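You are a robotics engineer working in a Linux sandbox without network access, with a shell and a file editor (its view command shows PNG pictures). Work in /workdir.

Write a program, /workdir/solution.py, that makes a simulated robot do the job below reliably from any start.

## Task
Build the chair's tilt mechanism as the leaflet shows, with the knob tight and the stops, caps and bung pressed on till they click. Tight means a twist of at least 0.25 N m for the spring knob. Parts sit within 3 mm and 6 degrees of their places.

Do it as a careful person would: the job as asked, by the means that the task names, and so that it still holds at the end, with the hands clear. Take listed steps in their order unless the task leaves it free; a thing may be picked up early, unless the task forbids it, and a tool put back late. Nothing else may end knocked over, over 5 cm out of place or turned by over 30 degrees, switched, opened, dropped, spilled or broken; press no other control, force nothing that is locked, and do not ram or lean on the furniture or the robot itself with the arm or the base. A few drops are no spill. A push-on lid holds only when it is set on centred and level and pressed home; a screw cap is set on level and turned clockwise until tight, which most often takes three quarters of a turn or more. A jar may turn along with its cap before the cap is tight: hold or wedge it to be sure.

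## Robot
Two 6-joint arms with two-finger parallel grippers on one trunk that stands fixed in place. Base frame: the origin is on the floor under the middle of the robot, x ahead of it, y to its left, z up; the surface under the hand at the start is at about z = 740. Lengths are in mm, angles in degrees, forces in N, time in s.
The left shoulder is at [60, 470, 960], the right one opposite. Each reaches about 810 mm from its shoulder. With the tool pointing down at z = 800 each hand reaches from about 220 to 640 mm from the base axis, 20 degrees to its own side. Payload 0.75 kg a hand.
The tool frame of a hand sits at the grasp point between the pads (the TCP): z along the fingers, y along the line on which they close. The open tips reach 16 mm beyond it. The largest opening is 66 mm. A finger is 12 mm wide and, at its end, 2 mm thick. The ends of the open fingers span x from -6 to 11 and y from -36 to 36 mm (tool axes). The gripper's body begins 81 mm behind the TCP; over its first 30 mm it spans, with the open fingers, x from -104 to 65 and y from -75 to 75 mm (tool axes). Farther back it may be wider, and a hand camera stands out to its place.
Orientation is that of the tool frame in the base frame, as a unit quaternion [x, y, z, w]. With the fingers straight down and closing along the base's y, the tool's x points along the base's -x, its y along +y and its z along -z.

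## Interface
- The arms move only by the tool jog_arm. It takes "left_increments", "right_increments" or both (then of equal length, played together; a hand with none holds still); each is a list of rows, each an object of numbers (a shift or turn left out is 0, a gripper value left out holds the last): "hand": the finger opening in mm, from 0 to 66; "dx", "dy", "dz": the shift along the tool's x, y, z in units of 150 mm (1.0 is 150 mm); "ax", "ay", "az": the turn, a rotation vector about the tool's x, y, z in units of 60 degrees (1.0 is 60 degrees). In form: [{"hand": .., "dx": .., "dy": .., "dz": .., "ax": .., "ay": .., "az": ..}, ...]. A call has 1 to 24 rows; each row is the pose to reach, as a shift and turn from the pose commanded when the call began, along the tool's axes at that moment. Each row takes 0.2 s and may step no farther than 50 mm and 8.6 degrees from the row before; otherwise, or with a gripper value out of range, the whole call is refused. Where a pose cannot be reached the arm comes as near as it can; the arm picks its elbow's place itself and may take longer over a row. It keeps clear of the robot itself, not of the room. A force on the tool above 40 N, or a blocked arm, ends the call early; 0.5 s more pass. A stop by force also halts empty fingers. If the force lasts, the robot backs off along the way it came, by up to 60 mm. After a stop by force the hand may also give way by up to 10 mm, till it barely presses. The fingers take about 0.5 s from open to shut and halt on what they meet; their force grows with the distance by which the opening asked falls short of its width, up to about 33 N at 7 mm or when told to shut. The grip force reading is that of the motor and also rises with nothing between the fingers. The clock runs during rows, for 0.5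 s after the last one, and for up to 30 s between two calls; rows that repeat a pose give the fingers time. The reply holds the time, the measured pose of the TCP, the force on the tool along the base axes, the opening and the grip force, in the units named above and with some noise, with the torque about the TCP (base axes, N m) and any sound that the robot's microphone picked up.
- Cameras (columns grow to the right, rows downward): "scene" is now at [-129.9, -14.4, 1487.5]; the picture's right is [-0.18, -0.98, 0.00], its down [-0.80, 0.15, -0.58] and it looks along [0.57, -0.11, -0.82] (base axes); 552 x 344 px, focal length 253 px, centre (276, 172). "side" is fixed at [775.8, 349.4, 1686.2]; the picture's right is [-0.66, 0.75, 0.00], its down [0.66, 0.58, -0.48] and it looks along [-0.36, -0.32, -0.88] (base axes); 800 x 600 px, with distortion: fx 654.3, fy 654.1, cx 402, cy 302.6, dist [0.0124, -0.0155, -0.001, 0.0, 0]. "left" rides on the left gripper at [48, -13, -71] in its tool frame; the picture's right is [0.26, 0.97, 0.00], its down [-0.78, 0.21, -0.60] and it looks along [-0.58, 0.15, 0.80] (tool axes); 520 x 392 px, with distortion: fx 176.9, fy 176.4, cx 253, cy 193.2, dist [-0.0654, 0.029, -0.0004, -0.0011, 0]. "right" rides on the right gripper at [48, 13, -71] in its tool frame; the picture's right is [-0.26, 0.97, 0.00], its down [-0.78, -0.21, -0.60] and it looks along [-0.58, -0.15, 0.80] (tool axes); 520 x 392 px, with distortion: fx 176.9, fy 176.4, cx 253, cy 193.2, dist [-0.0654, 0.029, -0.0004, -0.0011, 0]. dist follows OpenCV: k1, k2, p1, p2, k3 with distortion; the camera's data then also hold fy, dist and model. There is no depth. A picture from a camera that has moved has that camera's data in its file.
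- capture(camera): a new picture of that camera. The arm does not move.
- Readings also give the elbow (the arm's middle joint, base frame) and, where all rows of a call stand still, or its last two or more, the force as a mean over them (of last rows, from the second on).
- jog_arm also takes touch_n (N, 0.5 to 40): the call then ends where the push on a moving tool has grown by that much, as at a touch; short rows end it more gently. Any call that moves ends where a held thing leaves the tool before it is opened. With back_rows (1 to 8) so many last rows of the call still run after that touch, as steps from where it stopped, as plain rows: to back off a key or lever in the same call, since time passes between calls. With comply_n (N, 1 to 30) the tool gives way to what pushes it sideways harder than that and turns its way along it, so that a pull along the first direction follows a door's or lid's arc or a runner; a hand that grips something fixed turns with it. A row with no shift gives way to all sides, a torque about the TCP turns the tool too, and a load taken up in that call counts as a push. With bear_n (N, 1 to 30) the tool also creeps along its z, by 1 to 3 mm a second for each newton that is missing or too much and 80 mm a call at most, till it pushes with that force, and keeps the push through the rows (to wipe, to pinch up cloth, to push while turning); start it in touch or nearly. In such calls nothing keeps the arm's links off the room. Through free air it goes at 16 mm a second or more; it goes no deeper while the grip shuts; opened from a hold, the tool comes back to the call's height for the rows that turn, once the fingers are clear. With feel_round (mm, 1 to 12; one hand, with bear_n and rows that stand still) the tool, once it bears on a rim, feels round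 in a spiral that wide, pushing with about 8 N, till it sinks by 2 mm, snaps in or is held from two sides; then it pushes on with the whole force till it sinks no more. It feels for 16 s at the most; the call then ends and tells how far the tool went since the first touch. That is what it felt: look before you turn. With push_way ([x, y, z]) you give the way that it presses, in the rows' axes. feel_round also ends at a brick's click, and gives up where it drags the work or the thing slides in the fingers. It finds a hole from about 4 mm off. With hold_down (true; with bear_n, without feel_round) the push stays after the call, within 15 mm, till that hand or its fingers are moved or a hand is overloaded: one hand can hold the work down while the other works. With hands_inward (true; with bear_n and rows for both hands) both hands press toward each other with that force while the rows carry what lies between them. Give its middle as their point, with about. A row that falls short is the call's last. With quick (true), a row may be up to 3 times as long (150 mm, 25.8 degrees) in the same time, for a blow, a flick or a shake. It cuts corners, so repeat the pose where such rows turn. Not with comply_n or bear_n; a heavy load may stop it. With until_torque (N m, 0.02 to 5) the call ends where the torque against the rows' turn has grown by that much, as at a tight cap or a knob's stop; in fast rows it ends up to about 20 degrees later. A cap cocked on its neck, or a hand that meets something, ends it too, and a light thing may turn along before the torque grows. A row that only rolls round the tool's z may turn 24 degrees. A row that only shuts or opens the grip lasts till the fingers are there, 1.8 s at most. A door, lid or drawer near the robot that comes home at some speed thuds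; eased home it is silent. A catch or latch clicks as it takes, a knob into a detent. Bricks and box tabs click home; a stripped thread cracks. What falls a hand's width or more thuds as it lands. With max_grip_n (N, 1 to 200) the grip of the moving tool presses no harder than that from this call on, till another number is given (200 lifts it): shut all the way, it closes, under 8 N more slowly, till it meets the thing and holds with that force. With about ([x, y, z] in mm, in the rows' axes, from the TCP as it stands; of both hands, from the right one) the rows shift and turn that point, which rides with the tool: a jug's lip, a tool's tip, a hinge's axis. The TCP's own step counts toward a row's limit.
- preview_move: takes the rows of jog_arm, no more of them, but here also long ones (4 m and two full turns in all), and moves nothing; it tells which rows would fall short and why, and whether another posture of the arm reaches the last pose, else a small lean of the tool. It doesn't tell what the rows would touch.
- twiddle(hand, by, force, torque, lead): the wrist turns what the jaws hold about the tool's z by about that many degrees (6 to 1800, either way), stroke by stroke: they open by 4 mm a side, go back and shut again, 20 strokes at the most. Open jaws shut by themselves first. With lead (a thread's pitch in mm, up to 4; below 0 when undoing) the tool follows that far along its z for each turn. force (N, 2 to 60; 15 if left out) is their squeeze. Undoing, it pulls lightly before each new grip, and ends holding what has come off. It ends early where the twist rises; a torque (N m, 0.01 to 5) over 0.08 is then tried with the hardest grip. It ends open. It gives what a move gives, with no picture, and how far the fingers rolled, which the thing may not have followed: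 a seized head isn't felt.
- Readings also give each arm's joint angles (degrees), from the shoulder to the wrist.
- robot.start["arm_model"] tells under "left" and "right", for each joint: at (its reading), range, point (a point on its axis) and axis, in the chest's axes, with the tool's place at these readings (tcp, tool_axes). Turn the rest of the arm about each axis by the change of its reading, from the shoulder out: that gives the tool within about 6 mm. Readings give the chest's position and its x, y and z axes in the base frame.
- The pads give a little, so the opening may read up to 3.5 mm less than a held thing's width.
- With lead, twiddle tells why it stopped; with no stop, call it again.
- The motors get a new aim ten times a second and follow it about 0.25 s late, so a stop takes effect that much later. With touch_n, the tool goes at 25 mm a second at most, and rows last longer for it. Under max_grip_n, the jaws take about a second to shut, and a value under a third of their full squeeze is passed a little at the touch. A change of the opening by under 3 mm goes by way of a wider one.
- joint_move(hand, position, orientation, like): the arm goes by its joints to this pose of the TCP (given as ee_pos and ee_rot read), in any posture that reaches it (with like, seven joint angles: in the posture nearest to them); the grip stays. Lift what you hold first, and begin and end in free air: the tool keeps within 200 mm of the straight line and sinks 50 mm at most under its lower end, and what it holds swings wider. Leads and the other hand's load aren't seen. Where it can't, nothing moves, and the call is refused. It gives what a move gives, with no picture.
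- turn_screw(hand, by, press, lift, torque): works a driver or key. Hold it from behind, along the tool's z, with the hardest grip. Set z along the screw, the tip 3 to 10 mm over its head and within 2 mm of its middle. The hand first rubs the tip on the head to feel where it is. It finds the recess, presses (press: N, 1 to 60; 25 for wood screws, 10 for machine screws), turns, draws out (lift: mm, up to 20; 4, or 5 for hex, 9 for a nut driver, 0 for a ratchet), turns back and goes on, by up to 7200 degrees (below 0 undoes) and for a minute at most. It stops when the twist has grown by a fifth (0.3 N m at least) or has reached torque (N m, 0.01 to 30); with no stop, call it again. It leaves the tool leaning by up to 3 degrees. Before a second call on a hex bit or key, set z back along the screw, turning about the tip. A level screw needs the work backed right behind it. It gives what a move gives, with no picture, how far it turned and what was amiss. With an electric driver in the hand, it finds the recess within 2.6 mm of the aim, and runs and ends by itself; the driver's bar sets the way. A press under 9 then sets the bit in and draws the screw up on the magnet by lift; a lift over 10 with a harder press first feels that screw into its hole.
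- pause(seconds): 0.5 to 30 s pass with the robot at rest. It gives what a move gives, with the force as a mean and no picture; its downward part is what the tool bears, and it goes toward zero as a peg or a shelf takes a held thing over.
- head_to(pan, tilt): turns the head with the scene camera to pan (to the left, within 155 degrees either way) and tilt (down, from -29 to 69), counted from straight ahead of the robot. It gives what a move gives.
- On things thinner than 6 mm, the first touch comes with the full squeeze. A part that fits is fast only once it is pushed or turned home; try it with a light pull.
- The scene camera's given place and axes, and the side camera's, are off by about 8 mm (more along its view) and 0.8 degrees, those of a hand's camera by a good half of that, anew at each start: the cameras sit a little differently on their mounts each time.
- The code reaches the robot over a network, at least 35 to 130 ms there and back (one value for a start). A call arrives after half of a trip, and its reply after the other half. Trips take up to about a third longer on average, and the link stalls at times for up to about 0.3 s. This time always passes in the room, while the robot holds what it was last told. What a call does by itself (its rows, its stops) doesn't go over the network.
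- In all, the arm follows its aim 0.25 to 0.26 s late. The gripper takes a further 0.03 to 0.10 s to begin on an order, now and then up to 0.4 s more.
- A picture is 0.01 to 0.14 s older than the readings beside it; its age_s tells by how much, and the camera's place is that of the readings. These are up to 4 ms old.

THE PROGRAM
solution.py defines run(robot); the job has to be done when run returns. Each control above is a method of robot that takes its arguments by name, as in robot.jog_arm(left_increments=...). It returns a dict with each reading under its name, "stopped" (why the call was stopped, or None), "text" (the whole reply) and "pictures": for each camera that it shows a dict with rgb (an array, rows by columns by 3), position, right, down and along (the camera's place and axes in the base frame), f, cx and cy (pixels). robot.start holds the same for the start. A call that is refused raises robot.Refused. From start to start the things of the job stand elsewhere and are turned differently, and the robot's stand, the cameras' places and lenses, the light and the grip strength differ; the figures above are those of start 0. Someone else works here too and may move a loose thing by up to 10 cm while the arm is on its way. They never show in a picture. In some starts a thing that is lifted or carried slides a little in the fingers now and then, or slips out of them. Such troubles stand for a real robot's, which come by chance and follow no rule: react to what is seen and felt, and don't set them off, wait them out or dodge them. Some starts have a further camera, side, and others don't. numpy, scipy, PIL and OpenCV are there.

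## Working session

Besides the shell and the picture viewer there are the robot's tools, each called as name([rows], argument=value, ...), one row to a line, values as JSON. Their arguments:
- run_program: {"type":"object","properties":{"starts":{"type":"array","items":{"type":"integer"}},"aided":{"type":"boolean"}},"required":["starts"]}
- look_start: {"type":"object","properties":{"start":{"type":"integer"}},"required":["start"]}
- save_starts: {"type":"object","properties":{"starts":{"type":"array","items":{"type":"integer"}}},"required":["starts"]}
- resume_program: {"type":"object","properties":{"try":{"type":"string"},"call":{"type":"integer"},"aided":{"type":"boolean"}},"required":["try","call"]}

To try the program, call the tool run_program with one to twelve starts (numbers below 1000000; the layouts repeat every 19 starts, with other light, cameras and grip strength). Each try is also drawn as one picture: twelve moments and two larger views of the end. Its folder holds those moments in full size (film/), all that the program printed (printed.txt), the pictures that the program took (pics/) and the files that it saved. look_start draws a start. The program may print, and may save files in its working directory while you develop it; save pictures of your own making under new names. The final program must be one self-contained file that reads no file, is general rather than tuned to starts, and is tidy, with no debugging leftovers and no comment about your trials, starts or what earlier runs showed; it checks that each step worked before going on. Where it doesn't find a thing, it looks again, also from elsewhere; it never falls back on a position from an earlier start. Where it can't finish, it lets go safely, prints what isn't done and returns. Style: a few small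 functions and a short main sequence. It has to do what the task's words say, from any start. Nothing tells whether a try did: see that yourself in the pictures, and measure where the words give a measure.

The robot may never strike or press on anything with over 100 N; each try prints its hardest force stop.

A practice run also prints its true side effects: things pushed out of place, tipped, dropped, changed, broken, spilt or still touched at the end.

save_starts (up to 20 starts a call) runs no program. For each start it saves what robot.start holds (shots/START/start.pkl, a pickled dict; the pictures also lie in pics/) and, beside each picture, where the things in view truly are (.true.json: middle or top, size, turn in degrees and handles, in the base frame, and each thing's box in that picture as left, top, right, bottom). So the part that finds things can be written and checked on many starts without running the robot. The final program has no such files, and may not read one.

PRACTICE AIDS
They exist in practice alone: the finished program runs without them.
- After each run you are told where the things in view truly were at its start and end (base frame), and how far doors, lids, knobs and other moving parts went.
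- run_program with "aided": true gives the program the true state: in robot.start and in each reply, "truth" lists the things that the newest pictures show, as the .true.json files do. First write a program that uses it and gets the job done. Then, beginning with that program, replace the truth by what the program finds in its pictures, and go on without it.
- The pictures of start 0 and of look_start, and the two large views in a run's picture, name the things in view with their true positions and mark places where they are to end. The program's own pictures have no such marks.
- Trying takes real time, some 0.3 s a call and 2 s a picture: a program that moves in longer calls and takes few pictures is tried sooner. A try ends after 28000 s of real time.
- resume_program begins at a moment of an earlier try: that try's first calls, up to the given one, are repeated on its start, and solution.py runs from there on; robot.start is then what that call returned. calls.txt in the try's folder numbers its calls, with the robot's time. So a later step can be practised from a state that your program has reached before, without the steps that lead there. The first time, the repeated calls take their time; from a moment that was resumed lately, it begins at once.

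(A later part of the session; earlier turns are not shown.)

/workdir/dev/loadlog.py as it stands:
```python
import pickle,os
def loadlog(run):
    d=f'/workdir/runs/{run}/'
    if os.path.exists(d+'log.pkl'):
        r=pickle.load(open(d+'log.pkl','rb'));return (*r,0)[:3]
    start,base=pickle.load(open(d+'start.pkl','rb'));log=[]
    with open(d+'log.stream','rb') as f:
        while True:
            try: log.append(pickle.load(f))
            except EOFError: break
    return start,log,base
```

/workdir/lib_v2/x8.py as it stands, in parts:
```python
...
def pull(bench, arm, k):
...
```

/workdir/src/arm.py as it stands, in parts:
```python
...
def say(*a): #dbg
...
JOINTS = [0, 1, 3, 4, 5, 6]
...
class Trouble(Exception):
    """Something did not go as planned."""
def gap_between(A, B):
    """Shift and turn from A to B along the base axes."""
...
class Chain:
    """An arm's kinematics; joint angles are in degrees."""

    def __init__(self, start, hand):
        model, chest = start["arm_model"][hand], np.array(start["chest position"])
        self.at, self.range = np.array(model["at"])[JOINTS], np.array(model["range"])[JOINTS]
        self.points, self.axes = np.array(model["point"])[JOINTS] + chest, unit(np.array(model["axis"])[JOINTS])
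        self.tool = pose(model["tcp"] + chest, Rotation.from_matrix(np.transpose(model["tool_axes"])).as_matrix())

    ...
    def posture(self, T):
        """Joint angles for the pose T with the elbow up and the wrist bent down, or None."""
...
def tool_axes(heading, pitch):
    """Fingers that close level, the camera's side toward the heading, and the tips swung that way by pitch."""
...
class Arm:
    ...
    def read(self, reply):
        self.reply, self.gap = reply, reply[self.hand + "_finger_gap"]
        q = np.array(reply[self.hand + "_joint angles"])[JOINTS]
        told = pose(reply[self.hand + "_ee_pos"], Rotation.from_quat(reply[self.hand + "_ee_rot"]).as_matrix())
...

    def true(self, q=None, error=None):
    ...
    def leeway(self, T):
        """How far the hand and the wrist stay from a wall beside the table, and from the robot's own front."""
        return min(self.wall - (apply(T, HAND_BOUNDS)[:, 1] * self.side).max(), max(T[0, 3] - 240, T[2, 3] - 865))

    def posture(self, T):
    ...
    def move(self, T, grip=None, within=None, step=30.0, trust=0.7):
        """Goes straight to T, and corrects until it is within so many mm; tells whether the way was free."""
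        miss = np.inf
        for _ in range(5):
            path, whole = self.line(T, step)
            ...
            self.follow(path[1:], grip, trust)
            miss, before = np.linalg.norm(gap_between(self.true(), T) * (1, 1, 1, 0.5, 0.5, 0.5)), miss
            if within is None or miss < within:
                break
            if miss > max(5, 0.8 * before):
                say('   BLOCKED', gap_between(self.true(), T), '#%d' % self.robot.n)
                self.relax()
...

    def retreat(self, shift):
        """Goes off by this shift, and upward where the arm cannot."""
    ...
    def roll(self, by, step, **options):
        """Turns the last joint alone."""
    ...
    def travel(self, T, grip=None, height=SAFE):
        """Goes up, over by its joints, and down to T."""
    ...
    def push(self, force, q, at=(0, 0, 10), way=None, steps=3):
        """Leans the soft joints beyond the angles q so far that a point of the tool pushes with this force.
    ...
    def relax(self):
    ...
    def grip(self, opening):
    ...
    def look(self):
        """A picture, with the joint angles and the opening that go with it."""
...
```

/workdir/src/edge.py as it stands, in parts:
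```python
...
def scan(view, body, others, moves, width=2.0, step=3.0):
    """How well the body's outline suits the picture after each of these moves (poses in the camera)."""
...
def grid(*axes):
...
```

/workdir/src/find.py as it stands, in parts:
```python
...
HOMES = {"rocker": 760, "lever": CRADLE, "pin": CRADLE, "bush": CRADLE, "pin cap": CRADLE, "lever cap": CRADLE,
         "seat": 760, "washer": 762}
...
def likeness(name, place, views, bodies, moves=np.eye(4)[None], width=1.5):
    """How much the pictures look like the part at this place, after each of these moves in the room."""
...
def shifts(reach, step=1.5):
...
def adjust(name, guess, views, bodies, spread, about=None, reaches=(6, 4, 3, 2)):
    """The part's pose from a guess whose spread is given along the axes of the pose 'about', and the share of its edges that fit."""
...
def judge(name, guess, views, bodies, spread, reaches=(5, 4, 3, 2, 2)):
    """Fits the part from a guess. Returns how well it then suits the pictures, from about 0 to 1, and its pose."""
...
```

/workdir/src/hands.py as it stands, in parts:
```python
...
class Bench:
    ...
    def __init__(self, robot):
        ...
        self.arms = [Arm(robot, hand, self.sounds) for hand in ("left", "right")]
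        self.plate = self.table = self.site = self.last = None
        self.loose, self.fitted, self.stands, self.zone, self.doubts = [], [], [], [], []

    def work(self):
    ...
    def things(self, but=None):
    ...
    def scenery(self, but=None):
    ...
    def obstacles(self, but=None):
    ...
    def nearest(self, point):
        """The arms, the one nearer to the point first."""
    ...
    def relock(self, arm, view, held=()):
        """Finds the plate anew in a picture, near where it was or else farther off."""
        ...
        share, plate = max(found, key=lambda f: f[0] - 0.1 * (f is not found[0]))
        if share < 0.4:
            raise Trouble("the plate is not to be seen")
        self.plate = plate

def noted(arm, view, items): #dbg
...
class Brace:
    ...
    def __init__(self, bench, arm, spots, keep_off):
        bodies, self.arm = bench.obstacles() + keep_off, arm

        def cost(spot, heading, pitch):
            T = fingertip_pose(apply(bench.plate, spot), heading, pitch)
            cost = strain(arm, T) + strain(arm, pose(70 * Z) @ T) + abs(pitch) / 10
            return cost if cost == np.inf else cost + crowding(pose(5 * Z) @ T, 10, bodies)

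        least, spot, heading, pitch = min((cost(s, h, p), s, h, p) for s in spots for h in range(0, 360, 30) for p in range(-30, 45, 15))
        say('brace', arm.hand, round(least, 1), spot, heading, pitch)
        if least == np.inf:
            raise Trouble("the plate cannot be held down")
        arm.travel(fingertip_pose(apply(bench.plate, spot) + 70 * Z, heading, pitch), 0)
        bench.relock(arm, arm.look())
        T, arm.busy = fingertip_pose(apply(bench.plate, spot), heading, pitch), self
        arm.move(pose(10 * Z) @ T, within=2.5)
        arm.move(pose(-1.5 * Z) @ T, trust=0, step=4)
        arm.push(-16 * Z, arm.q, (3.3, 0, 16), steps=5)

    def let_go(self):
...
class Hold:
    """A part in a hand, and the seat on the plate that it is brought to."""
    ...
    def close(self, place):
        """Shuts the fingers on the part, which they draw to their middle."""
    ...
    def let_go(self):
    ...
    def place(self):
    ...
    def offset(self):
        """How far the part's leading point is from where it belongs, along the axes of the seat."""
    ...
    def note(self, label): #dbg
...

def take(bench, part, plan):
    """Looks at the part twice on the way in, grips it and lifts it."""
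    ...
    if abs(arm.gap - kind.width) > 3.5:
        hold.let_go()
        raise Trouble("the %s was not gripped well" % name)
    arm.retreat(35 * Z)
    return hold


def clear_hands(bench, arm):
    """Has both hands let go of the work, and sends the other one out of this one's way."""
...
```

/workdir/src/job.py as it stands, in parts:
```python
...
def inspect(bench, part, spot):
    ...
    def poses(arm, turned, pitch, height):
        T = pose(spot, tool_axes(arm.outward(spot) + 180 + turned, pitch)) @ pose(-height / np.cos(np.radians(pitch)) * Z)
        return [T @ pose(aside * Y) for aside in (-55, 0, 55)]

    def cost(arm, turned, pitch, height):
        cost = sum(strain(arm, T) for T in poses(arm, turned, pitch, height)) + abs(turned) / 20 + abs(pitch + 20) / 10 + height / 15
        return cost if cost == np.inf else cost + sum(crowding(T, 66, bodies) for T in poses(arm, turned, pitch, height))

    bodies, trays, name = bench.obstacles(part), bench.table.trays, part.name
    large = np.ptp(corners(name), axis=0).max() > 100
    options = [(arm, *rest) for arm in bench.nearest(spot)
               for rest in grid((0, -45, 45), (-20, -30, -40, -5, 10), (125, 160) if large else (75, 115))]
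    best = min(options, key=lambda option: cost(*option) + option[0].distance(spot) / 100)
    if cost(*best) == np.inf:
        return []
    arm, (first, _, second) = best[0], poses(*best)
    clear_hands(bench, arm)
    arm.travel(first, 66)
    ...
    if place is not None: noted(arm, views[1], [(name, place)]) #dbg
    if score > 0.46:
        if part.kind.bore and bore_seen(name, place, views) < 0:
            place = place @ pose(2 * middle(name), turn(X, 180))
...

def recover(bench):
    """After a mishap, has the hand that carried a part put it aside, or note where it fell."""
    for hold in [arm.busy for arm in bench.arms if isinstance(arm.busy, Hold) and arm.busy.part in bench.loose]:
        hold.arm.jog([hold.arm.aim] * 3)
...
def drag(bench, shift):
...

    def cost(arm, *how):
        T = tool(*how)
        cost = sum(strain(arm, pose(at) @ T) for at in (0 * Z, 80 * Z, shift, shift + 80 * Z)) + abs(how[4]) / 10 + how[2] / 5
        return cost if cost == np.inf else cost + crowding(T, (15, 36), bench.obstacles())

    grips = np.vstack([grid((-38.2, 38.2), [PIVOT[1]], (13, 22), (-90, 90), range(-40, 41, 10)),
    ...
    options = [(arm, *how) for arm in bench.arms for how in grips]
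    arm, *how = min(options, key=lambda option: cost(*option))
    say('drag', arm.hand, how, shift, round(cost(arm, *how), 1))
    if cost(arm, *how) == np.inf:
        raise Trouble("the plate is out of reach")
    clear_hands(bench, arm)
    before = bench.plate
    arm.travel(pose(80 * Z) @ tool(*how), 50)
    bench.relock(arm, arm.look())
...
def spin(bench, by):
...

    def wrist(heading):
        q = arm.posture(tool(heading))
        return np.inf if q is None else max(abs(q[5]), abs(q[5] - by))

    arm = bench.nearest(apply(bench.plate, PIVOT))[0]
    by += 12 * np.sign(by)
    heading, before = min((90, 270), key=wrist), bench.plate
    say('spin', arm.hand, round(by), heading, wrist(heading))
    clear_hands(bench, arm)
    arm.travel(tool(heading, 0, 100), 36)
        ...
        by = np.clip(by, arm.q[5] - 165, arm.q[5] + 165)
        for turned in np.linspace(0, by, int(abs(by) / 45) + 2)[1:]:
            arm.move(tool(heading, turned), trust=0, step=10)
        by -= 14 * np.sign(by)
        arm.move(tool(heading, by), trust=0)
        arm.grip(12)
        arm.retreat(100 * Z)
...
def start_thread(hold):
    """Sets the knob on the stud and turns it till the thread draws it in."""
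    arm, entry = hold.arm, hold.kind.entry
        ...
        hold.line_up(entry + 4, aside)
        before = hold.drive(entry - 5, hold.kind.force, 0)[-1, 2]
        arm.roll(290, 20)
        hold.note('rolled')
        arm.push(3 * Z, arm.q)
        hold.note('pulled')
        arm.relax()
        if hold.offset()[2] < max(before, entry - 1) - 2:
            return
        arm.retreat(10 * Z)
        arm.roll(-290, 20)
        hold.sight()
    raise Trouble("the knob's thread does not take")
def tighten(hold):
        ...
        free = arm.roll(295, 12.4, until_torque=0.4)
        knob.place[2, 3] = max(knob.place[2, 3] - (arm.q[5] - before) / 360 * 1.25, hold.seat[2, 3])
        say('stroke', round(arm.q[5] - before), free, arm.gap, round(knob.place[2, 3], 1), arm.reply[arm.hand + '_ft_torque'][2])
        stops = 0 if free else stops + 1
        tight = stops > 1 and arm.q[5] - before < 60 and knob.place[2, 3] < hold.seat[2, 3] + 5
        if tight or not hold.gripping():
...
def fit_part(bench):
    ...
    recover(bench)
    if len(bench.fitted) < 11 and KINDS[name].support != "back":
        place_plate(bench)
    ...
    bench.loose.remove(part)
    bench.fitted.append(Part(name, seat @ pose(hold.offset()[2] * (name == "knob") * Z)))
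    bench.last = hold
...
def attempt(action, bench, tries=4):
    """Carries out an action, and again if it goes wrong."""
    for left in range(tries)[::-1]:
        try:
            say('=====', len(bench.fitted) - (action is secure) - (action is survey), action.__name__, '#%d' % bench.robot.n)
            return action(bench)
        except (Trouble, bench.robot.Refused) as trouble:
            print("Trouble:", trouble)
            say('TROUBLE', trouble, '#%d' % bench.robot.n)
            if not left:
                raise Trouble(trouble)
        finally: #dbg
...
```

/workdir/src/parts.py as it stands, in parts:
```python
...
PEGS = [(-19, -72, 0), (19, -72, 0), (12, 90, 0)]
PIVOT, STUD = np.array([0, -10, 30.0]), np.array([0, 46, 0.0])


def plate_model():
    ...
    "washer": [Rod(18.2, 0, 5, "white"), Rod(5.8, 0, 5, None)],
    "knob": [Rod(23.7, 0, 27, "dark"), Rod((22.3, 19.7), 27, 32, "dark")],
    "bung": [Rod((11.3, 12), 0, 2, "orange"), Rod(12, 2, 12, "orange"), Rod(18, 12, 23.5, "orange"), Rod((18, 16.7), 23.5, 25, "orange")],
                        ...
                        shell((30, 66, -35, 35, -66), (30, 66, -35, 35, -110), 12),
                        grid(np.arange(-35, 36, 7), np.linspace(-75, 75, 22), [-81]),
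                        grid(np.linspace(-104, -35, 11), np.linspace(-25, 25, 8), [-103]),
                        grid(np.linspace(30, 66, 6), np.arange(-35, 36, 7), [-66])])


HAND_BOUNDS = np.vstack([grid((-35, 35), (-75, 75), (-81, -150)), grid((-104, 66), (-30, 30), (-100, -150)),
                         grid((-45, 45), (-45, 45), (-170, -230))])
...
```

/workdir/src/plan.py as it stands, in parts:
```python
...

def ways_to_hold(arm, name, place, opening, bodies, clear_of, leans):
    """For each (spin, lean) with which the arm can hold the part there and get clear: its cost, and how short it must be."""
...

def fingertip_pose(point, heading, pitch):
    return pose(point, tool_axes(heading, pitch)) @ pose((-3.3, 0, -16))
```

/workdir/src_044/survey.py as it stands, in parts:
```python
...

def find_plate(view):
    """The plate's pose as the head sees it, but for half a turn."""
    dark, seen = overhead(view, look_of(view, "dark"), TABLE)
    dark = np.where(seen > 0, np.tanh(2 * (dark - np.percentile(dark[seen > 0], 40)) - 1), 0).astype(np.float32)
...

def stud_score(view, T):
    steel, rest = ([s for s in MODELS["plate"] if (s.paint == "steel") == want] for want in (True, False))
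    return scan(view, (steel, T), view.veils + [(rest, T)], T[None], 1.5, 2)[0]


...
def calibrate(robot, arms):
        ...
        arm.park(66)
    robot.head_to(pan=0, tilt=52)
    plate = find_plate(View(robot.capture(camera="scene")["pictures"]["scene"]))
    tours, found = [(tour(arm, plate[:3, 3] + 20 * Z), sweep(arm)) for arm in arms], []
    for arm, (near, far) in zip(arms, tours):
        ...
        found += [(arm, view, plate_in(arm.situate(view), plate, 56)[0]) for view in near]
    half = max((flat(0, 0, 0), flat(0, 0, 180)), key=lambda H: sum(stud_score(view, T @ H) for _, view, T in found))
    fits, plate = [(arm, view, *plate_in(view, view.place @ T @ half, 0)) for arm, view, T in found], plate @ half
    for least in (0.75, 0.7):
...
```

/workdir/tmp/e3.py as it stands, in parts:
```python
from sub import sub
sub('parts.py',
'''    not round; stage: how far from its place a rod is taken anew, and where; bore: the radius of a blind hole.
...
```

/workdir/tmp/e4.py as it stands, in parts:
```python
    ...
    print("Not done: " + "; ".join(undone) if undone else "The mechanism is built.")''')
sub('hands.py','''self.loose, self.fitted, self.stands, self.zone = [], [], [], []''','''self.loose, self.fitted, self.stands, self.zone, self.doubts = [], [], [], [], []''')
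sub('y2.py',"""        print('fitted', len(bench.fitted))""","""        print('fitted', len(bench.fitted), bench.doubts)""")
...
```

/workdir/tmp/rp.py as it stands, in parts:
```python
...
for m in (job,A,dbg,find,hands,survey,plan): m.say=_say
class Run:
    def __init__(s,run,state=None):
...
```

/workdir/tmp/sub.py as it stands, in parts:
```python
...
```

```bash
cd /workdir/tmp; cat > e1.py <<'E'
from sub import sub
sub('parts.py','''"knob": [Rod(23.7, 0, 27, "dark"), Rod((22.3, 19.7), 27, 32, "dark")],''','''"knob": [Rod(24.5, 0, 27, "dark"), Rod((22.5, 20), 27, 33, "dark")],''',
'''                        grid(np.arange(-35, 36, 7), np.linspace(-75, 75, 22), [-81]),
''','''                        grid(np.arange(-35, 36, 7), np.linspace(-75, 75, 22), [-81]),
                        grid(np.arange(-28, 29, 7), np.arange(-21, 22, 7), [-70]),
''','''[-66])])


HAND_BOUNDS''','''[-66])])
HAND_BOUNDS''')
sub('arm.py','''    """An arm's kinematics; joint angles are in degrees."""''','''    """An arm's kinematics. Joint angles are in degrees, and the last one counts about the tool's z."""''',
'''        self.at, self.range = np.array(model["at"])[JOINTS], np.array(model["range"])[JOINTS]
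        self.points, self.axes = np.array(model["point"])[JOINTS] + chest, unit(np.array(model["axis"])[JOINTS])
''','''        self.signs = np.r_[np.ones(5), np.sign(np.dot(model["axis"][-1], model["tool_axes"][2]))]
        self.at, self.range = np.array(model["at"])[JOINTS] * self.signs, np.array(model["range"])[JOINTS]
        self.points, self.axes = np.array(model["point"])[JOINTS] + chest, unit(model["axis"])[JOINTS] * self.signs[:, None]
''',
'''q = np.array(reply[self.hand + "_joint angles"])[JOINTS]''','''q = np.array(reply[self.hand + "_joint angles"])[JOINTS] * self.chain.signs''',
'''        return min(self.wall - (apply(T, HAND_BOUNDS)[:, 1] * self.side).max(), max(T[0, 3] - 240, T[2, 3] - 865))
''','''        x, y, z = apply(T, HAND_BOUNDS).T
        return min(self.wall - (y * self.side).max(), np.maximum(x - 180, z - 865).min(), max(T[0, 3] - 215, T[2, 3] - 865))
''',
'''        miss = np.inf
        for _ in range(5):''','''        miss = np.zeros(6)
        for _ in range(5):''',
'''            miss, before = np.linalg.norm(gap_between(self.true(), T) * (1, 1, 1, 0.5, 0.5, 0.5)), miss
            if within is None or miss < within:
                break
            if miss > max(5, 0.8 * before):
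''','''            miss, before = gap_between(self.true(), T) * (1, 1, 1, 0.5, 0.5, 0.5), miss
            if within is None or np.linalg.norm(miss) < within:
                break
            if np.linalg.norm(before) > 5 and miss @ before > 0.8 * before @ before:
''')
sub('hands.py','''        self.plate = self.table = self.site = self.last = None
''','''        self.plate = self.table = self.site = self.last = None
        self.lost = False
''',
'''        if share < 0.4:
            raise Trouble("the plate is not to be seen")
''','''        self.lost = share < 0.4
        if self.lost:
            raise Trouble("the plate is not to be seen")
''')
sub('job.py','''    def wrist(heading):
        q = arm.posture(tool(heading))
        return np.inf if q is None else max(abs(q[5]), abs(q[5] - by))

    arm = bench.nearest(apply(bench.plate, PIVOT))[0]
    by += 12 * np.sign(by)
    heading, before = min((90, 270), key=wrist), bench.plate
    say('spin', arm.hand, round(by), heading, wrist(heading))
''','''    arm, before = bench.nearest(apply(bench.plate, PIVOT))[0], bench.plate
    by -= 360 * arm.side * (by * arm.side > 140)
    by += 12 * np.sign(by)
    heading = 90 if by * arm.side < 0 else 270
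    say('spin', arm.hand, round(by), heading)
''',
'''        for turned in np.linspace(0, by, int(abs(by) / 45) + 2)[1:]:
            arm.move(tool(heading, turned), trust=0, step=10)
        by -= 14 * np.sign(by)
        arm.move(tool(heading, by), trust=0)
''','''        for by in np.linspace(0, by, int(abs(by) / 30) + 2)[1:]:
            arm.move(tool(heading, by), trust=0, step=10)
            say('   spun', round(by), gap_between(tool(heading, by), arm.true()))
            if np.linalg.norm(gap_between(tool(heading, by), arm.true())[:3]) > 14:
                break
        by -= 14 * np.sign(by)
        arm.move(tool(heading, by), trust=0)
''')
E
python e1.py; python - <<'E'
import sys;sys.path.append('/workdir/dev')
from loadlog import loadlog
st,log,base=loadlog('045_start87')
m=st['arm_model']['left'];print(m['axis'][-1],m['tool_axes'],m['range'][-1])
E
grep -n 'def unit' -A3 ../src/geo.py; for r in 045_start85 045_start86 045_start76; do python o.py $r 0 0 3 | grep -A12 '^spin' | cut -c1-100 | head -3; done
```

```text
[0.0142, -0.0181, 0.9997] [[-0.9999, 0.005, 0.0135], [0.0053, 0.9998, 0.018], [-0.0134, 0.0181, -0.9997]] [-175.0, 175.0]
10:def unit(v):
11-    v = np.asarray(v, float)
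12-    return v / np.maximum(np.linalg.norm(v, axis=-1, keepdims=True), 1e-12)
13-
spin right 183 90 94.53
plate [0.1 -1.9 -0.1 -0.5 0.6 0] 328 336
plate [9.1 -9.8 -0.1 -0.6 -0.4 -5.7] 332 334
spin right 175 90 93.99
plate [-0.5 -1.7 0.8 0.1 0.1 -0.1] 324 329
plate [3.3 7 0.1 -1.1 0.4 -0.6] 300 309
spin right 153 90 83.46
plate [-0.5 0.5 0.3 -0.1 -0.1 0] 350 350
plate [3.8 -1.7 0.3 -0.7 0.1 -0.2] 312 343
```

```bash
cd /workdir/tmp; cat > t1.py <<'E'
import sys;sys.path.append('/workdir/dev')
from loadlog import loadlog
import numpy as np
np.set_printoptions(precision=0,suppress=True,linewidth=200)
for run in '045_start85 045_start86 045_start76 045_start89 045_start92 045_start82 044_start66 045_start80 045_start93 044_start74'.split():
    st,log,base=loadlog(run)
    for i,(n,k,o) in enumerate(log[:260]):
        rows=k.get('right_increments')
        if rows and len(rows)==1 and rows[0].get('hand')==66 and o['right_ee_pos'][2]<780:
            p0=np.array(o['right_ee_pos'])
            print(run,i+1,o['right_finger_gap'],*[np.array(l[2]['right_ee_pos'])-p0 for l in log[i+1:i+7] if l[0]=='jog_arm']);break
E
python t1.py
```

```text
045_start85 178 66.1 [1. 3. 1.] [6. 5. 2.] [8. 6. 3.] [2. 8. 4.] [-1.  9.  5.] [-2.  6. -1.]
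045_start86 154 65.9 [8. 3. 3.] [9. 4. 4.] [10.  4.  4.] [9. 2. 6.] [4. 3. 4.] [2. 3. 3.]
045_start76 95 65.9 [2. 1. 1.] [5. 3. 2.] [4. 1. 2.] [-2.  2.  2.] [-4.  3. -0.] [-2.  4.  1.]
045_start89 174 65.9 [-2.  4.  1.] [-3. 10.  4.] [2. 9. 5.] [2. 3. 1.] [-4.  6.  1.] [ -4.   5. 100.]
045_start92 110 66.0 [ 1. -3.  1.] [ 1. -3.  4.] [ 3. -4.  6.] [-2. -2.  2.] [-1. -2.  3.] [ -1.  -2. 102.]
045_start82 82 65.9 [ 2. -3. -0.] [ 2. -2.  2.] [ 2. -4.  4.] [-3. -0.  1.] [-0. -1.  2.] [ -2.  -2. 101.]
044_start66 167 66.0 [2. 2. 0.] [6. 3. 1.] [5. 3. 1.] [4. 2. 2.] [4. 1. 2.] [-1.  2. -2.]
045_start80 121 66.0 [-1.  1.  5.] [ 1. -1.  9.] [ 8. -8.  6.] [-5. -6.  3.] [-2. -6.  3.] [  9. -14.   2.]
045_start93 109 65.4 [-2.  1.  0.] [-1.  0.  5.] [  7. -10.   4.] [  8. -12.   2.] [ 6. -6.  3.] [ 12. -12.   2.]
044_start74 82 65.9 [-2.  2.  2.] [ 2. -2.  4.] [ 2. -2.  7.] [-2. -2.  6.] [-3. -7. -2.] [  6. -11.  -2.]
```

```bash
cd /workdir/tmp; cat > e1.py <<'E'
from sub import sub
sub('job.py','''        for by in np.linspace(0, by, int(abs(by) / 30) + 2)[1:]:
            arm.move(tool(heading, by), trust=0, step=10)
            say('   spun', round(by), gap_between(tool(heading, by), arm.true()))
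            if np.linalg.norm(gap_between(tool(heading, by), arm.true())[:3]) > 14:
                break
''','''        for turned in np.linspace(0, by, int(abs(by) / 45) + 2)[1:]:
            arm.move(tool(heading, turned, -1.5), trust=0, step=10)
''',
# inspect
'''        return [T @ pose(aside * Y) for aside in (-55, 0, 55)]

    def cost(arm, turned, pitch, height):
        cost = sum(strain(arm, T) for T in poses(arm, turned, pitch, height)) + abs(turned) / 20 + abs(pitch + 20) / 10 + height / 15
        return cost if cost == np.inf else cost + sum(crowding(T, 66, bodies) for T in poses(arm, turned, pitch, height))

    bodies, trays, name = bench.obstacles(part), bench.table.trays, part.name
''','''        return [T @ pose(aside * Y) for aside in np.linspace(-55, 55, 7)]

    def effort(arm, turned, pitch, height):
        strains = sum(strain(arm, T) for T in poses(arm, turned, pitch, height)[::3])
        return strains + abs(turned) / 20 + abs(pitch + 20) / 10 + height / 15 + arm.distance(spot) / 100

    def hindrance(arm, *how):
        way = poses(arm, *how)
        sights = [np.linspace((T @ arm.mount)[:3, 3], spot, 20)[:-3] for T in way[::6]]
        hidden = sum(min(clearance(sight, body) for body in bodies) < 4 for sight in sights)
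        return 3 * max(crowding(T, 66, bodies) for T in way) + 5 * hidden

    bodies, trays, name = bench.obstacles(part), bench.table.trays, part.name
''',
'''    best = min(options, key=lambda option: cost(*option) + option[0].distance(spot) / 100)
    if cost(*best) == np.inf:
        return []
    arm, (first, _, second) = best[0], poses(*best)
''','''    best = cheapest(options, effort, hindrance)
    if best is None:
        return []
    arm, (first, second) = best[0], poses(*best)[::6]
''',
'''    if score > 0.46:
''','''    if score > 0.46 and all(clearance(apply(place, middle(name))[None], body) > 1 for body in bench.things(part)):
''',
# drag
'''    def cost(arm, *how):
        T = tool(*how)
        cost = sum(strain(arm, pose(at) @ T) for at in (0 * Z, 80 * Z, shift, shift + 80 * Z)) + abs(how[4]) / 10 + how[2] / 5
        return cost if cost == np.inf else cost + crowding(T, (15, 36), bench.obstacles())
''','''    def effort(arm, *how):
        return sum(strain(arm, pose(at) @ tool(*how)) for at in (0 * Z, 80 * Z, shift, shift + 80 * Z)) + abs(how[4]) / 10 + how[2] / 5
''',
'''    arm, *how = min(options, key=lambda option: cost(*option))
    say('drag', arm.hand, how, shift, round(cost(arm, *how), 1))
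    if cost(arm, *how) == np.inf:
        raise Trouble("the plate is out of reach")
    clear_hands(bench, arm)
    before = bench.plate
''','''    best = cheapest(options, effort, lambda arm, *how: crowding(tool(*how), (15, 36), bench.obstacles()))
    if best is None:
        raise Trouble("the plate is out of reach")
    (arm, *how), before = best, bench.plate
    say('drag', arm.hand, how, shift, round(effort(arm, *how), 1))
    clear_hands(bench, arm)
''',
# recover
'''def recover(bench):
    """After a mishap, has the hand that carried a part put it aside, or note where it fell."""
''','''def seek_plate(bench):
    """Finds the plate wherever it has got to, first with the head and then from close by."""
    for arm in bench.arms:
        clear_hands(bench, arm)
    guess = find_plate(bench.robot)
    found = [(view, plate_in(view, guess, 56)[0]) for view in tour(bench.nearest(guess[:3, 3])[0], guess[:3, 3] + 20 * Z)]
    half = stud_side(found) if len(bench.fitted) < 4 else flat(0, 0, 180 * (guess[:, 0] @ bench.plate[:, 0] < 0))
    view, T = max(found, key=lambda f: plate_in(f[0], f[0].place @ f[1] @ half, 0)[1])
    bench.plate = view.place @ T @ half
    say('seek', to_vector(bench.plate))
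    bench.relock(bench.nearest(guess[:3, 3])[0], view)


def recover(bench):
    """After a mishap, has the hand that carried a part put it aside or note where it fell, and finds a lost plate."""
''',
'''            hold.let_go()


def corridors''','''            hold.let_go()
    if bench.lost:
        seek_plate(bench)


def corridors''',
'''    recover(bench)
    if len(bench.fitted) < 11''','''    if len(bench.fitted) < 11''',
'''            return action(bench)
        except''','''            recover(bench)
            return action(bench)
        except''',
# knob
'''        before = hold.drive(entry - 5, hold.kind.force, 0)[-1, 2]
        arm.roll(290, 20)
        hold.note('rolled')
        arm.push(3 * Z, arm.q)
        hold.note('pulled')
        arm.relax()
        if hold.offset()[2] < max(before, entry - 1) - 2:
            return
''','''        hold.drive(entry - 5, hold.kind.force, 0)
        arm.roll(290, 20)
        hold.note('rolled')
        before = hold.offset()[2]
        arm.push(4 * Z, arm.q)
        hold.note('pulled')
        pulled = hold.offset()[2]
        arm.relax()
        if pulled < min(before + 1.6, entry - 1):
            return
''',
'''    """Sets the knob on the stud and turns it till the thread draws it in."""''','''    """Sets the knob on the stud and turns it till the thread holds it against a light pull."""''',
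'''seat @ pose(hold.offset()[2] * (name == "knob") * Z)))''','''seat @ pose(THREAD * (name == "knob") * Z)))''',
'''(arm.q[5] - before) / 360 * 1.25, hold.seat[2, 3])''','''(arm.q[5] - before) / 360 * PITCH, hold.seat[2, 3])''',
'''knob.place[2, 3] < hold.seat[2, 3] + 5''','''knob.place[2, 3] < hold.seat[2, 3] + THREAD / 2''',
)
sub('parts.py','''PIVOT, STUD = np.array([0, -10, 30.0]), np.array([0, 46, 0.0])
''','''PIVOT, STUD = np.array([0, -10, 30.0]), np.array([0, 46, 0.0])
THREAD, PITCH = 7.0, 1.25
''')
sub('survey.py','''def find_plate(view):
    """The plate's pose as the head sees it, but for half a turn."""
''','''def find_plate(robot):
    """The plate's pose as the head sees it, but for half a turn."""
    robot.head_to(pan=0, tilt=52)
    view = View(robot.capture(camera="scene")["pictures"]["scene"])
''',
'''def stud_score(view, T):
    steel, rest = ([s for s in MODELS["plate"] if (s.paint == "steel") == want] for want in (True, False))
    return scan(view, (steel, T), view.veils + [(rest, T)], T[None], 1.5, 2)[0]
''','''def stud_side(found):
    """No turn or half a turn: whichever puts the stud where these pictures, each with the plate's pose, show it."""
    def score(view, T):
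        return scan(view, (steel, T), view.veils + [(rest, T)], T[None], 1.5, 2)[0]

    steel, rest = ([s for s in MODELS["plate"] if (s.paint == "steel") == want] for want in (True, False))
    return max((flat(0, 0, 0), flat(0, 0, 180)), key=lambda half: sum(score(view, T @ half) for view, T in found))
''',
'''    robot.head_to(pan=0, tilt=52)
    plate = find_plate(View(robot.capture(camera="scene")["pictures"]["scene"]))
''','''    plate = find_plate(robot)
''',
'''    half = max((flat(0, 0, 0), flat(0, 0, 180)), key=lambda H: sum(stud_score(view, T @ H) for _, view, T in found))
''','''    half = stud_side([(view, T) for _, view, T in found])
''')
sub('plan.py','''def ways_to_hold(''','''def cheapest(options, effort, hindrance):
    """The option with the least sum of two costs, or None; the second is worked out only where it can matter."""
    best, least = None, np.inf
    for cost, option in sorted(((effort(*option), option) for option in options), key=lambda pair: pair[0]):
        if cost >= least:
            break
        cost += hindrance(*option)
        if cost < least:
            best, least = option, cost
    return best


def ways_to_hold(''')
sub('hands.py','''        bodies, self.arm = bench.obstacles() + keep_off, arm

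        def cost(spot, heading, pitch):
            T = fingertip_pose(apply(bench.plate, spot), heading, pitch)
            cost = strain(arm, T) + strain(arm, pose(70 * Z) @ T) + abs(pitch) / 10
            return cost if cost == np.inf else cost + crowding(pose(5 * Z) @ T, 10, bodies)

        least, spot, heading, pitch = min((cost(s, h, p), s, h, p) for s in spots for h in range(0, 360, 30) for p in range(-30, 45, 15))
        say('brace', arm.hand, round(least, 1), spot, heading, pitch)
        if least == np.inf:
            raise Trouble("the plate cannot be held down")
        arm.travel(fingertip_pose(apply(bench.plate, spot) + 70 * Z, heading, pitch), 0)
        bench.relock(arm, arm.look())
        T, arm.busy = fingertip_pose(apply(bench.plate, spot), heading, pitch), self
        arm.move(pose(10 * Z) @ T, within=2.5)
        arm.move(pose(-1.5 * Z) @ T, trust=0, step=4)
''','''        def tool(up, spot, heading, pitch):
            return pose(apply(bench.plate, spot) + up * Z, tool_axes(heading, pitch)) @ pose((-3.3, 0, -16))

        def effort(*how):
            return strain(arm, tool(0, *how)) + strain(arm, tool(70, *how)) + abs(how[2]) / 10

        bodies, self.arm = bench.obstacles() + keep_off, arm
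        options = [(spot, *way) for spot in spots for way in grid(range(0, 360, 30), range(-30, 45, 15))]
        how = cheapest(options, effort, lambda *how: crowding(tool(5, *how), 10, bodies))
        if how is None:
            raise Trouble("the plate cannot be held down")
        say('brace', arm.hand, how)
        arm.travel(tool(70, *how), 0)
        bench.relock(arm, arm.look())
        arm.busy = self
        arm.move(tool(10, *how), within=2.5)
        arm.move(tool(-1.5, *how), trust=0, step=4)
''')
sub('plan.py','''

def fingertip_pose(point, heading, pitch):
    return pose(point, tool_axes(heading, pitch)) @ pose((-3.3, 0, -16))''','')
E
python e1.py; grep -n fingertip_pose ../src/*.py; tail -5 ../src/plan.py; grep -n 'def clearance' -A14 ../src/geo.py
```

```text
    cost, spin, lean, short, spin2, lean2 = min(ways)
    G, points = grasp(part.name, spin, lean, short), corners(part.name)
    goal = rest @ grasp(part.name, spin2, lean2, short) @ inv(G)
    return Plan(cost, arm, G, pose((apply(rest, points)[:, 2].min() - apply(goal, points)[:, 2].min()) * Z) @ goal)

139:def clearance(points, body, limit=25):
140-    """The least distance, up to a limit, of the points from a body, which is a list of solids with its pose."""
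141-    solids, T = body
142-    points = apply(inv(T), points)
143-    near = [(s, ((points - s.ball[:3]) ** 2).sum(1) < (s.ball[3] + limit) ** 2) for s in solids if s.paint is not None]
144-    return min([limit] + [s.distance(apply(inv(s.place), points[some])).min() for s, some in near if some.any()])
145-
146-
147-def box(xs, ys, zs, paint):
148-    return Block([(x, y, z) for x in xs for y in ys for z in zs], paint)
149-
150-
151-def cast(bodies, rays):
152-    """Distance, paint and face that each ray from the origin meets first.
153-
```

```bash
cd /workdir/tmp; cat > e1.py <<'E'
from sub import sub
sub('job.py','''    if score > 0.46 and all(clearance(apply(place, middle(name))[None], body) > 1 for body in bench.things(part)):
''','''    twins = [apply(T, middle(name)) for solids, T in bench.things(part) if solids is MODELS[name]]
    if score > 0.46 and all(np.linalg.norm(twin - apply(place, middle(name))) > 10 for twin in twins):
''',
'''    found = [(view, plate_in(view, guess, 56)[0]) for view in tour(bench.nearest(guess[:3, 3])[0], guess[:3, 3] + 20 * Z)]
''','''    arm = bench.nearest(guess[:3, 3])[0]
    found = [(view, plate_in(view, guess, 56)[0]) for view in tour(arm, guess[:3, 3] + 20 * Z)]
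    if not found:
        raise Trouble("the plate is out of sight")
''','''bench.relock(bench.nearest(guess[:3, 3])[0], view)''','''bench.relock(arm, view)''')
E
python e1.py; cat > t1.py <<'E'
# second-view scores in take
from rp import *
import glob,re
for d in sorted(glob.glob('../runs/045_start*'))[int(sys.argv[1])::2]:
    run=d.split('/')[-1]
    txt=open(d+'/out.txt').read()
    r=Run(run,200)
    N=r.notes;res=[]
    for a,b in zip(N,N[1:]):
        if len(a[4])==1 and len(b[4])==1 and a[4][0][0]==b[4][0][0] and a[1]==b[1] and a[3]>60 and 1<b[0]-a[0]<8 and r.entry(b[0]+1)[0]=='capture':
            name=a[4][0][0]
            va,vb=r.view(a[0]+1),r.view(b[0]+1)
            Ta,Tb=va.place@a[4][0][1],vb.place@b[4][0][1]
            if np.linalg.norm(vb.place[:3,3]-va.place[:3,3])>70: continue
            bod=r.b.table.bodies
            res.append((name,b[0]+1,judge(name,Ta,[va],bod,(1,1,1,1,1,1),(2,))[0],judge(name,Tb,[vb],bod,(1,1,1,1,1,1),(2,))[0]))
    print(run,len(res),' '.join('%s#%d:%.2f/%.2f'%x for x in sorted(res,key=lambda x:x[3])[:5]))
E
(OMP_NUM_THREADS=1 python t1.py 0 > o0.txt 2>&1 & OMP_NUM_THREADS=1 python t1.py 1 > o1.txt 2>&1; wait); cat o0.txt o1.txt | cut -c1-200
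```

```text
Traceback (most recent call last):
  File "/workdir/tmp/t1.py", line 12, in <module>
    va,vb=r.view(a[0]+1),r.view(b[0]+1)
          ~~~~~~^^^^^^^^
  File "/workdir/tmp/rp.py", line 23, in view
    a.read(s.entry(m)[2]);v=View(o['pictures'][a.hand]);v.q,v.gap,v.arm,v.truth,v.n=a.q,a.gap,a,o.get('truth'),n
    ~~~~~~^^^^^^^^^^^^^^^
  File "/workdir/src/arm.py", line 98, in read
    q = np.array(reply[self.hand + "_joint angles"])[JOINTS] * self.chain.signs
                                                               ^^^^^^^^^^^^^^^^
AttributeError: 'Chain' object has no attribute 'signs'
Traceback (most recent call last):
  File "/workdir/tmp/t1.py", line 12, in <module>
    va,vb=r.view(a[0]+1),r.view(b[0]+1)
          ~~~~~~^^^^^^^^
  File "/workdir/tmp/rp.py", line 23, in view
    a.read(s.entry(m)[2]);v=View(o['pictures'][a.hand]);v.q,v.gap,v.arm,v.truth,v.n=a.q,a.gap,a,o.get('truth'),n
    ~~~~~~^^^^^^^^^^^^^^^
  File "/workdir/src/arm.py", line 98, in read
    q = np.array(reply[self.hand + "_joint angles"])[JOINTS] * self.chain.signs
                                                               ^^^^^^^^^^^^^^^^
AttributeError: 'Chain' object has no attribute 'signs'
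```

```bash
cd /workdir/tmp; sed -i "s/^class Run:/A.Chain.signs=np.ones(6);hands.Bench.lost=False\nclass Run:/" rp.py; (OMP_NUM_THREADS=1 python t1.py 0 > o0.txt 2>&1 & OMP_NUM_THREADS=1 python t1.py 1 > o1.txt 2>&1; wait); cat o0.txt o1.txt | cut -c1-200
```

```text
045_start76 22 spring#890:0.80/0.75 spring#825:0.79/0.76 spring#959:0.75/0.78 spring#894:0.75/0.78 spring#1032:0.79/0.78
045_start80 1 stop#70:0.90/0.89
045_start83 18 rocker#582:0.79/0.66 knob#1075:0.78/0.66 bush#645:0.78/0.77 lever#855:0.80/0.77 bush#690:0.85/0.79
045_start86 44 bung#1004:0.33/0.48 bung#1007:0.48/0.54 bung#985:0.47/0.58 knob#859:0.64/0.60 bung#957:0.66/0.65
045_start88 18 knob#809:0.85/0.71 bung#68:0.81/0.72 pin#447:0.77/0.82 lever cap#626:0.84/0.84 bush#357:0.83/0.86
045_start92 42 bung#958:0.81/0.72 bung#960:0.72/0.72 bung#1193:0.85/0.72 bung#1053:0.83/0.72 bung#1239:0.85/0.73
045_start78 6 stop#170:-0.11/0.57 stop#177:0.94/0.86 stop#123:0.93/0.87 stop#271:0.95/0.91 bung#67:0.96/0.91
045_start82 18 knob#863:0.64/0.62 knob#844:0.73/0.66 spring#765:0.77/0.75 bush#362:0.76/0.80 bush#410:0.86/0.81
045_start85 43 stop#94:0.93/-0.03 bung#1313:0.80/0.53 bung#1078:0.74/0.65 bung#1031:0.75/0.66 spring#803:0.72/0.67
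045_start87 21 knob#785:0.70/0.61 lever#549:0.80/0.72 bung#1341:0.86/0.77 pin#432:0.72/0.79 lever cap#614:0.85/0.82
045_start89 21 bung#86:0.82/-0.08 spring#843:0.58/0.60 spring#821:0.09/0.60 bung#106:0.82/0.61 spring#68:0.82/0.79
045_start93 3 spring#89:0.90/0.81 spring#85:-0.08/0.89 spring#87:0.89/0.90
```

```bash
cd /workdir/tmp; cat > e1.py <<'E'
from sub import sub
s=open('../src/hands.py').read()
a=s.index('def take(bench');b=s.index('def clear_hands')
new='''def approach(bench, part, plan, opening):
    """Brings the open hand up to the part, looking twice on the way to learn just how it lies."""
    def tool(aside, back):
        return part.place @ plan.grasp @ pose((0, aside, -back))

    def effort(aside, wide):
        return strain(arm, tool(aside, 60)) + 5 * (aside == 0) + 3 * (wide < 66)

    def hindrance(aside, wide):
        return sum(crowding(tool(aside * k, 30 + 30 * k), wide, bench.obstacles(part)) for k in (1, 0.5))

    def look(guess):
        views.append(arm.look())
        score, place = judge(name, guess(views[-1:]), views[-1:], bodies, spread, (6, 4, 3, 2))
        say('   look', apply(place, middle(name)) - part.middle(), round(score, 2))
        noted(arm, views[-1], [(name, place)])
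        if score < 0.4:
            raise Trouble("the %s is not where it was" % name)
        part.place = place

    arm, name, bodies, views, moves = plan.arm, part.name, bench.scenery(part), [], shifts(18)
    sway = 1 if abs(part.place[2, 2]) > 0.99 or name in HOMES else 4
'''
new='''def approach(bench, part, plan, opening):
    """Brings the open hand up to the part, and looks twice on the way to learn just how it lies."""
    def tool(aside, back):
        return part.place @ plan.grasp @ pose((0, aside, -back))

    def effort(aside, wide):
        return strain(arm, tool(aside, 60)) + 5 * (aside == 0) + 3 * (wide < 66)

    def hindrance(aside, wide):
        return sum(crowding(tool(aside * k, 30 + 30 * k), wide, bench.obstacles(part)) for k in (1, 0.5))

    def look(reach):
        view, moves = arm.look(), shifts(reach)
        guess = moves[np.argmax(likeness(name, part.place, [view], bodies, moves, 2))] @ part.place
        score, place = judge(name, guess, [view], bodies, (4, 4, 1.5, sway, sway, 4), (6, 4, 3, 2))
        say('   look', apply(place, middle(name)) - part.middle(), round(score, 2))
        noted(arm, view, [(name, place)])
        if score < 0.4:
            raise Trouble("the %s is not where it was" % name)
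        return view, place

    def advance(back):
        if not arm.move(tool(0, back), opening, 2):
            raise Trouble("the way to the %s is blocked" % name)

    arm, name, bodies, part.sure = plan.arm, part.name, bench.scenery(part), False
    sway = 1 if abs(part.place[2, 2]) > 0.99 or name in HOMES else 4
    aside, wide = cheapest([(aside, wide) for aside in (35, -35, 0) for wide in (66, opening)], effort, hindrance) or (0, opening)
    arm.travel(tool(aside, 60), wide)
    first, part.place = look(18)
    advance(30)
    part.place = adjust(name, part.place, [first, look(0)[0]], bodies, (4, 4, 3, sway, sway, 4))[0]
    say('   second', *adjust.last)
    verify(bench, part)
    advance(10)


def take(bench, part, plan):
    """Grips the part and lifts it."""
    arm, kind, opening = plan.arm, part.kind, min(part.kind.width + 12, 66)
    say('take', part.name, arm.hand, round(plan.cost, 1), part.middle(), to_vector(plan.grasp))
    approach(bench, part, plan, opening)
    hold, T = Hold(bench, arm, part), part.place @ plan.grasp
    for higher in (0, 2, 4):
        arm.move(pose(higher * Z) @ T, within=1.5, step=5)
        hold.close(part.place)
        say('   grasp', to_vector(inv(T) @ arm.true()), arm.gap)
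        if arm.gap < kind.width + 2:
            break
        arm.grip(opening)
    if abs(arm.gap - kind.width) > 3.5:
        hold.let_go()
        raise Trouble("the %s was not gripped well" % part.name)
    arm.retreat(35 * Z)
    return hold


'''
open('../src/hands.py','w').write(s[:a]+new+s[b:])
sub('job.py','''    """After a mishap, has the hand that carried a part put it aside or note where it fell, and finds a lost plate."""
''','''    """After a mishap, puts a carried part aside or notes where it fell, and looks anew for what may have moved."""
    hands = [(hand_model(arm.gap), arm.true()) for arm in bench.arms]
    touched = [part for part in bench.loose if part.place is not None
               and min(clearance(apply(part.place, skin(part.name)), hand) for hand in hands) < 6]
''','''        seek_plate(bench)


def corridors''','''        seek_plate(bench)
    for part in touched:
        part.sure = False
        locate(bench, part)


def corridors''',
'''    for left in range(tries)[::-1]:
        try:
''','''    for failed in range(tries):
        try:
''','''            recover(bench)
            return action(bench)''','''            if failed:
                recover(bench)
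            return action(bench)''','''            if not left:
''','''            if failed + 1 == tries:
''')
E
python e1.py; cat mock.py | head -80
```

```text
"""dry run of the plans on true layouts, no pictures"""
import sys,pickle,time,os
sys.path.insert(0,'/workdir');sys.path.insert(0,'/workdir/tmp')
src=open('/workdir/solution.py').read()
g={'__name__':'sol'};exec(compile(src,'solution.py','exec'),g);globals().update({k:v for k,v in g.items() if not k.startswith('__')})
from truth import truth
VERB=os.environ.get('V')
def say(*a):
    if VERB or a[0] in('TROUBLE',) or (isinstance(a[0],str) and a[0].split()[0:1] in(['plans'],['drag'],['spin'],['laying'],['edge'],['brace'],['HIT']) ): LOG.append(' '.join(str(x) for x in a))
np.set_printoptions(legacy='1.25',precision=0)
g['say']=say;g['verify']=g['noted']=g['checkpoint']=lambda *a:None;g['extra']=lambda r:[]
class R:
    n=0;Refused=KeyError
def jog(self,aims,grip=None,**o):
    R.n+=1;last=self.aim
    for a in aims:
        d=gap_between(self.chain.place(last)[0],self.chain.place(a)[0]);last=a
        assert np.linalg.norm(d[:3])<50 and (np.linalg.norm(d[3:])<8.6 or np.linalg.norm(d[:3])<1),d
        assert np.all(np.abs(a)[5]<178),a
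        self.q=np.clip(self.q,a-SAG-PLAY,a-SAG+PLAY)
        pts=apply(self.true(),hand_shell(self.gap if grip is None or grip==0 else grip));other=B.other(self)
        near=[p for p in B.loose if p.place is not None and np.linalg.norm(p.middle()-self.true()[:3,3])<70]
        held=self.busy.part if isinstance(self.busy,Hold) else None
        bodies=[('table',GROUND),('hand',(hand_model(other.gap),other.true())),('plate',B.work()[0])]+[('tray',b) for b in B.table.bodies]+[(p.name,(MODELS[p.name],p.place)) for p in B.loose if p not in near and p is not held and p.place is not None]
        for n,b in bodies:
            c=clearance(pts,b)
            fn=[f.name for f in __import__('traceback').extract_stack() if f.filename=='solution.py'] if c<-2 else 0
            if c<-2 and not {'push','let_go'}&set(fn) and not(n=='plate' and ('spin' in fn or 'drag' in fn or 'steady' in fn)): 
                s='HIT %s %s %s'%(self.hand,n,fn[1:4])
                if s not in LOG: LOG.append(s)
    assert len(aims)<=24
    self.aim=np.array(aims[-1])
    if grip is not None:
        self.gap=grip
        if grip==0 and hasattr(R,'closing'): self.gap=R.closing
    self.reply={'text':'',self.hand+'_ft_torque':[0,0,0]}
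    return 'until_torque' not in o
Arm.jog=jog
oc=Hold.close
def close(s,place): R.closing=s.kind.width;oc(s,place)
Hold.close=close
class V: place=np.eye(4)
Arm.look=lambda s:V();Bench.relock=lambda *a:None
g['likeness']=lambda n,p,v,b,m=np.eye(4)[None],w=1:1-np.linalg.norm(m[:,:3,3],axis=1)/100
def adj(n,p,*a,**k): return p,1
Hold.sits=lambda s:True;adj.last=();g['adjust']=adj
def ident(name,spot,*a):
    p=min((p for p in B.loose if p.name==name),key=lambda p:np.linalg.norm(p.middle()[:2]-spot))
    P=p.place;t=np.degrees(np.arccos(np.clip(P[2,2],-1,1)))
    if getattr(p,'laid',0):
        tilt=min(p.kind.tilts,key=lambda a:abs(a-t));c=p.middle();z=TRAY if any(tr.outside(c)<0 for tr in B.table.trays) else TABLE
        P=pose((*c[:2],z))@resting(name,tilt,heading_of(-P[:3,2]) if tilt%180 else heading_of(P[:,0]))
    return 1,P
g['identify']=ident;g['bore_seen']=lambda *a:1
od=Hold.set_down
def sd(s,p): od(s,p);s.part.laid=1
Hold.set_down=sd
g['start_thread']=lambda h:(h.line_up(18,(0,0)),h.drive(9,4,0),h.arm.roll(290,20))
def tight(h):
    h.arm.grip(64);h.arm.roll(-150-h.arm.q[5],22);h.arm.roll(295,12.4);h.let_go();return True
g['tighten']=tight
def one(i,seed=0):
    global B,LOG
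    LOG=[];t0=time.time();R.n=0;rng=np.random.default_rng(seed+i)
    R.start=pickle.load(open(f'/workdir/shots/{i}/start.pkl','rb'));T=truth(i);B=Bench(R)
    t=thing(T,'cheek plate');B.plate=flat(*t['centre'][:2],t['yaw'],TABLE)
    ro,pin,se=thing(T,'socket rocker'),thing(T,'pivot pin'),thing(T,'spring seat')
    B.table=Table.__new__(Table);B.table.trays=[]
    for side,c,yaw,off in((1,ro['centre'],ro['yaw'],(-122,0,0)),(-1,pin['centre'],se['yaw']+90,(117,3,0))):
        tr=Tray.__new__(Tray);tr.side,tr.half=side,np.divide(TRAYS[side],2);tr.place=flat(*c[:2],yaw,TABLE)@pose(off)
        tr.solids=[box(tr.half[0]*np.array((-1,1)),tr.half[1]*np.array((-1,1)),(0,12),'wood')];B.table.trays.append(tr);B.stands+=[([Rod(r,12,19,'wood',(x,y,0))],tr.place) for x,y,r in TRAY_PEGS[side]]
    B.table.bodies=[(t.solids,t.place) for t in B.table.trays]+[(LEAFLET,flat(max(t.place[0,3]+t.half[0] for t in B.table.trays),np.mean([t.place[1,3] for t in B.table.trays]),0,TABLE))];B.table.edge=min(t.place[0,3]-t.half[0] for t in B.table.trays)-30
    B.loose=from_truth(T)
    for a in B.arms: a.wall=680+a.side*np.mean([t.place[1,3] for t in B.table.trays])
    for p in B.loose:
        if p.name in HOMES: p.sure=True;B.stands.append(stand_under(p.name,p.place))
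        else:
            t=thing(T,[k for k,v in NAMES.items() if v==p.name][0],p.middle())
            Rm=turn(Z,rng.uniform(0,360))@turn(Y,-t['tilt']);p.place=pose(t['centre']-Rm@middle(p.name),Rm)
    B.site=choose_site(B);say('edge',round(B.table.edge),'site',B.site[:2,3])
```

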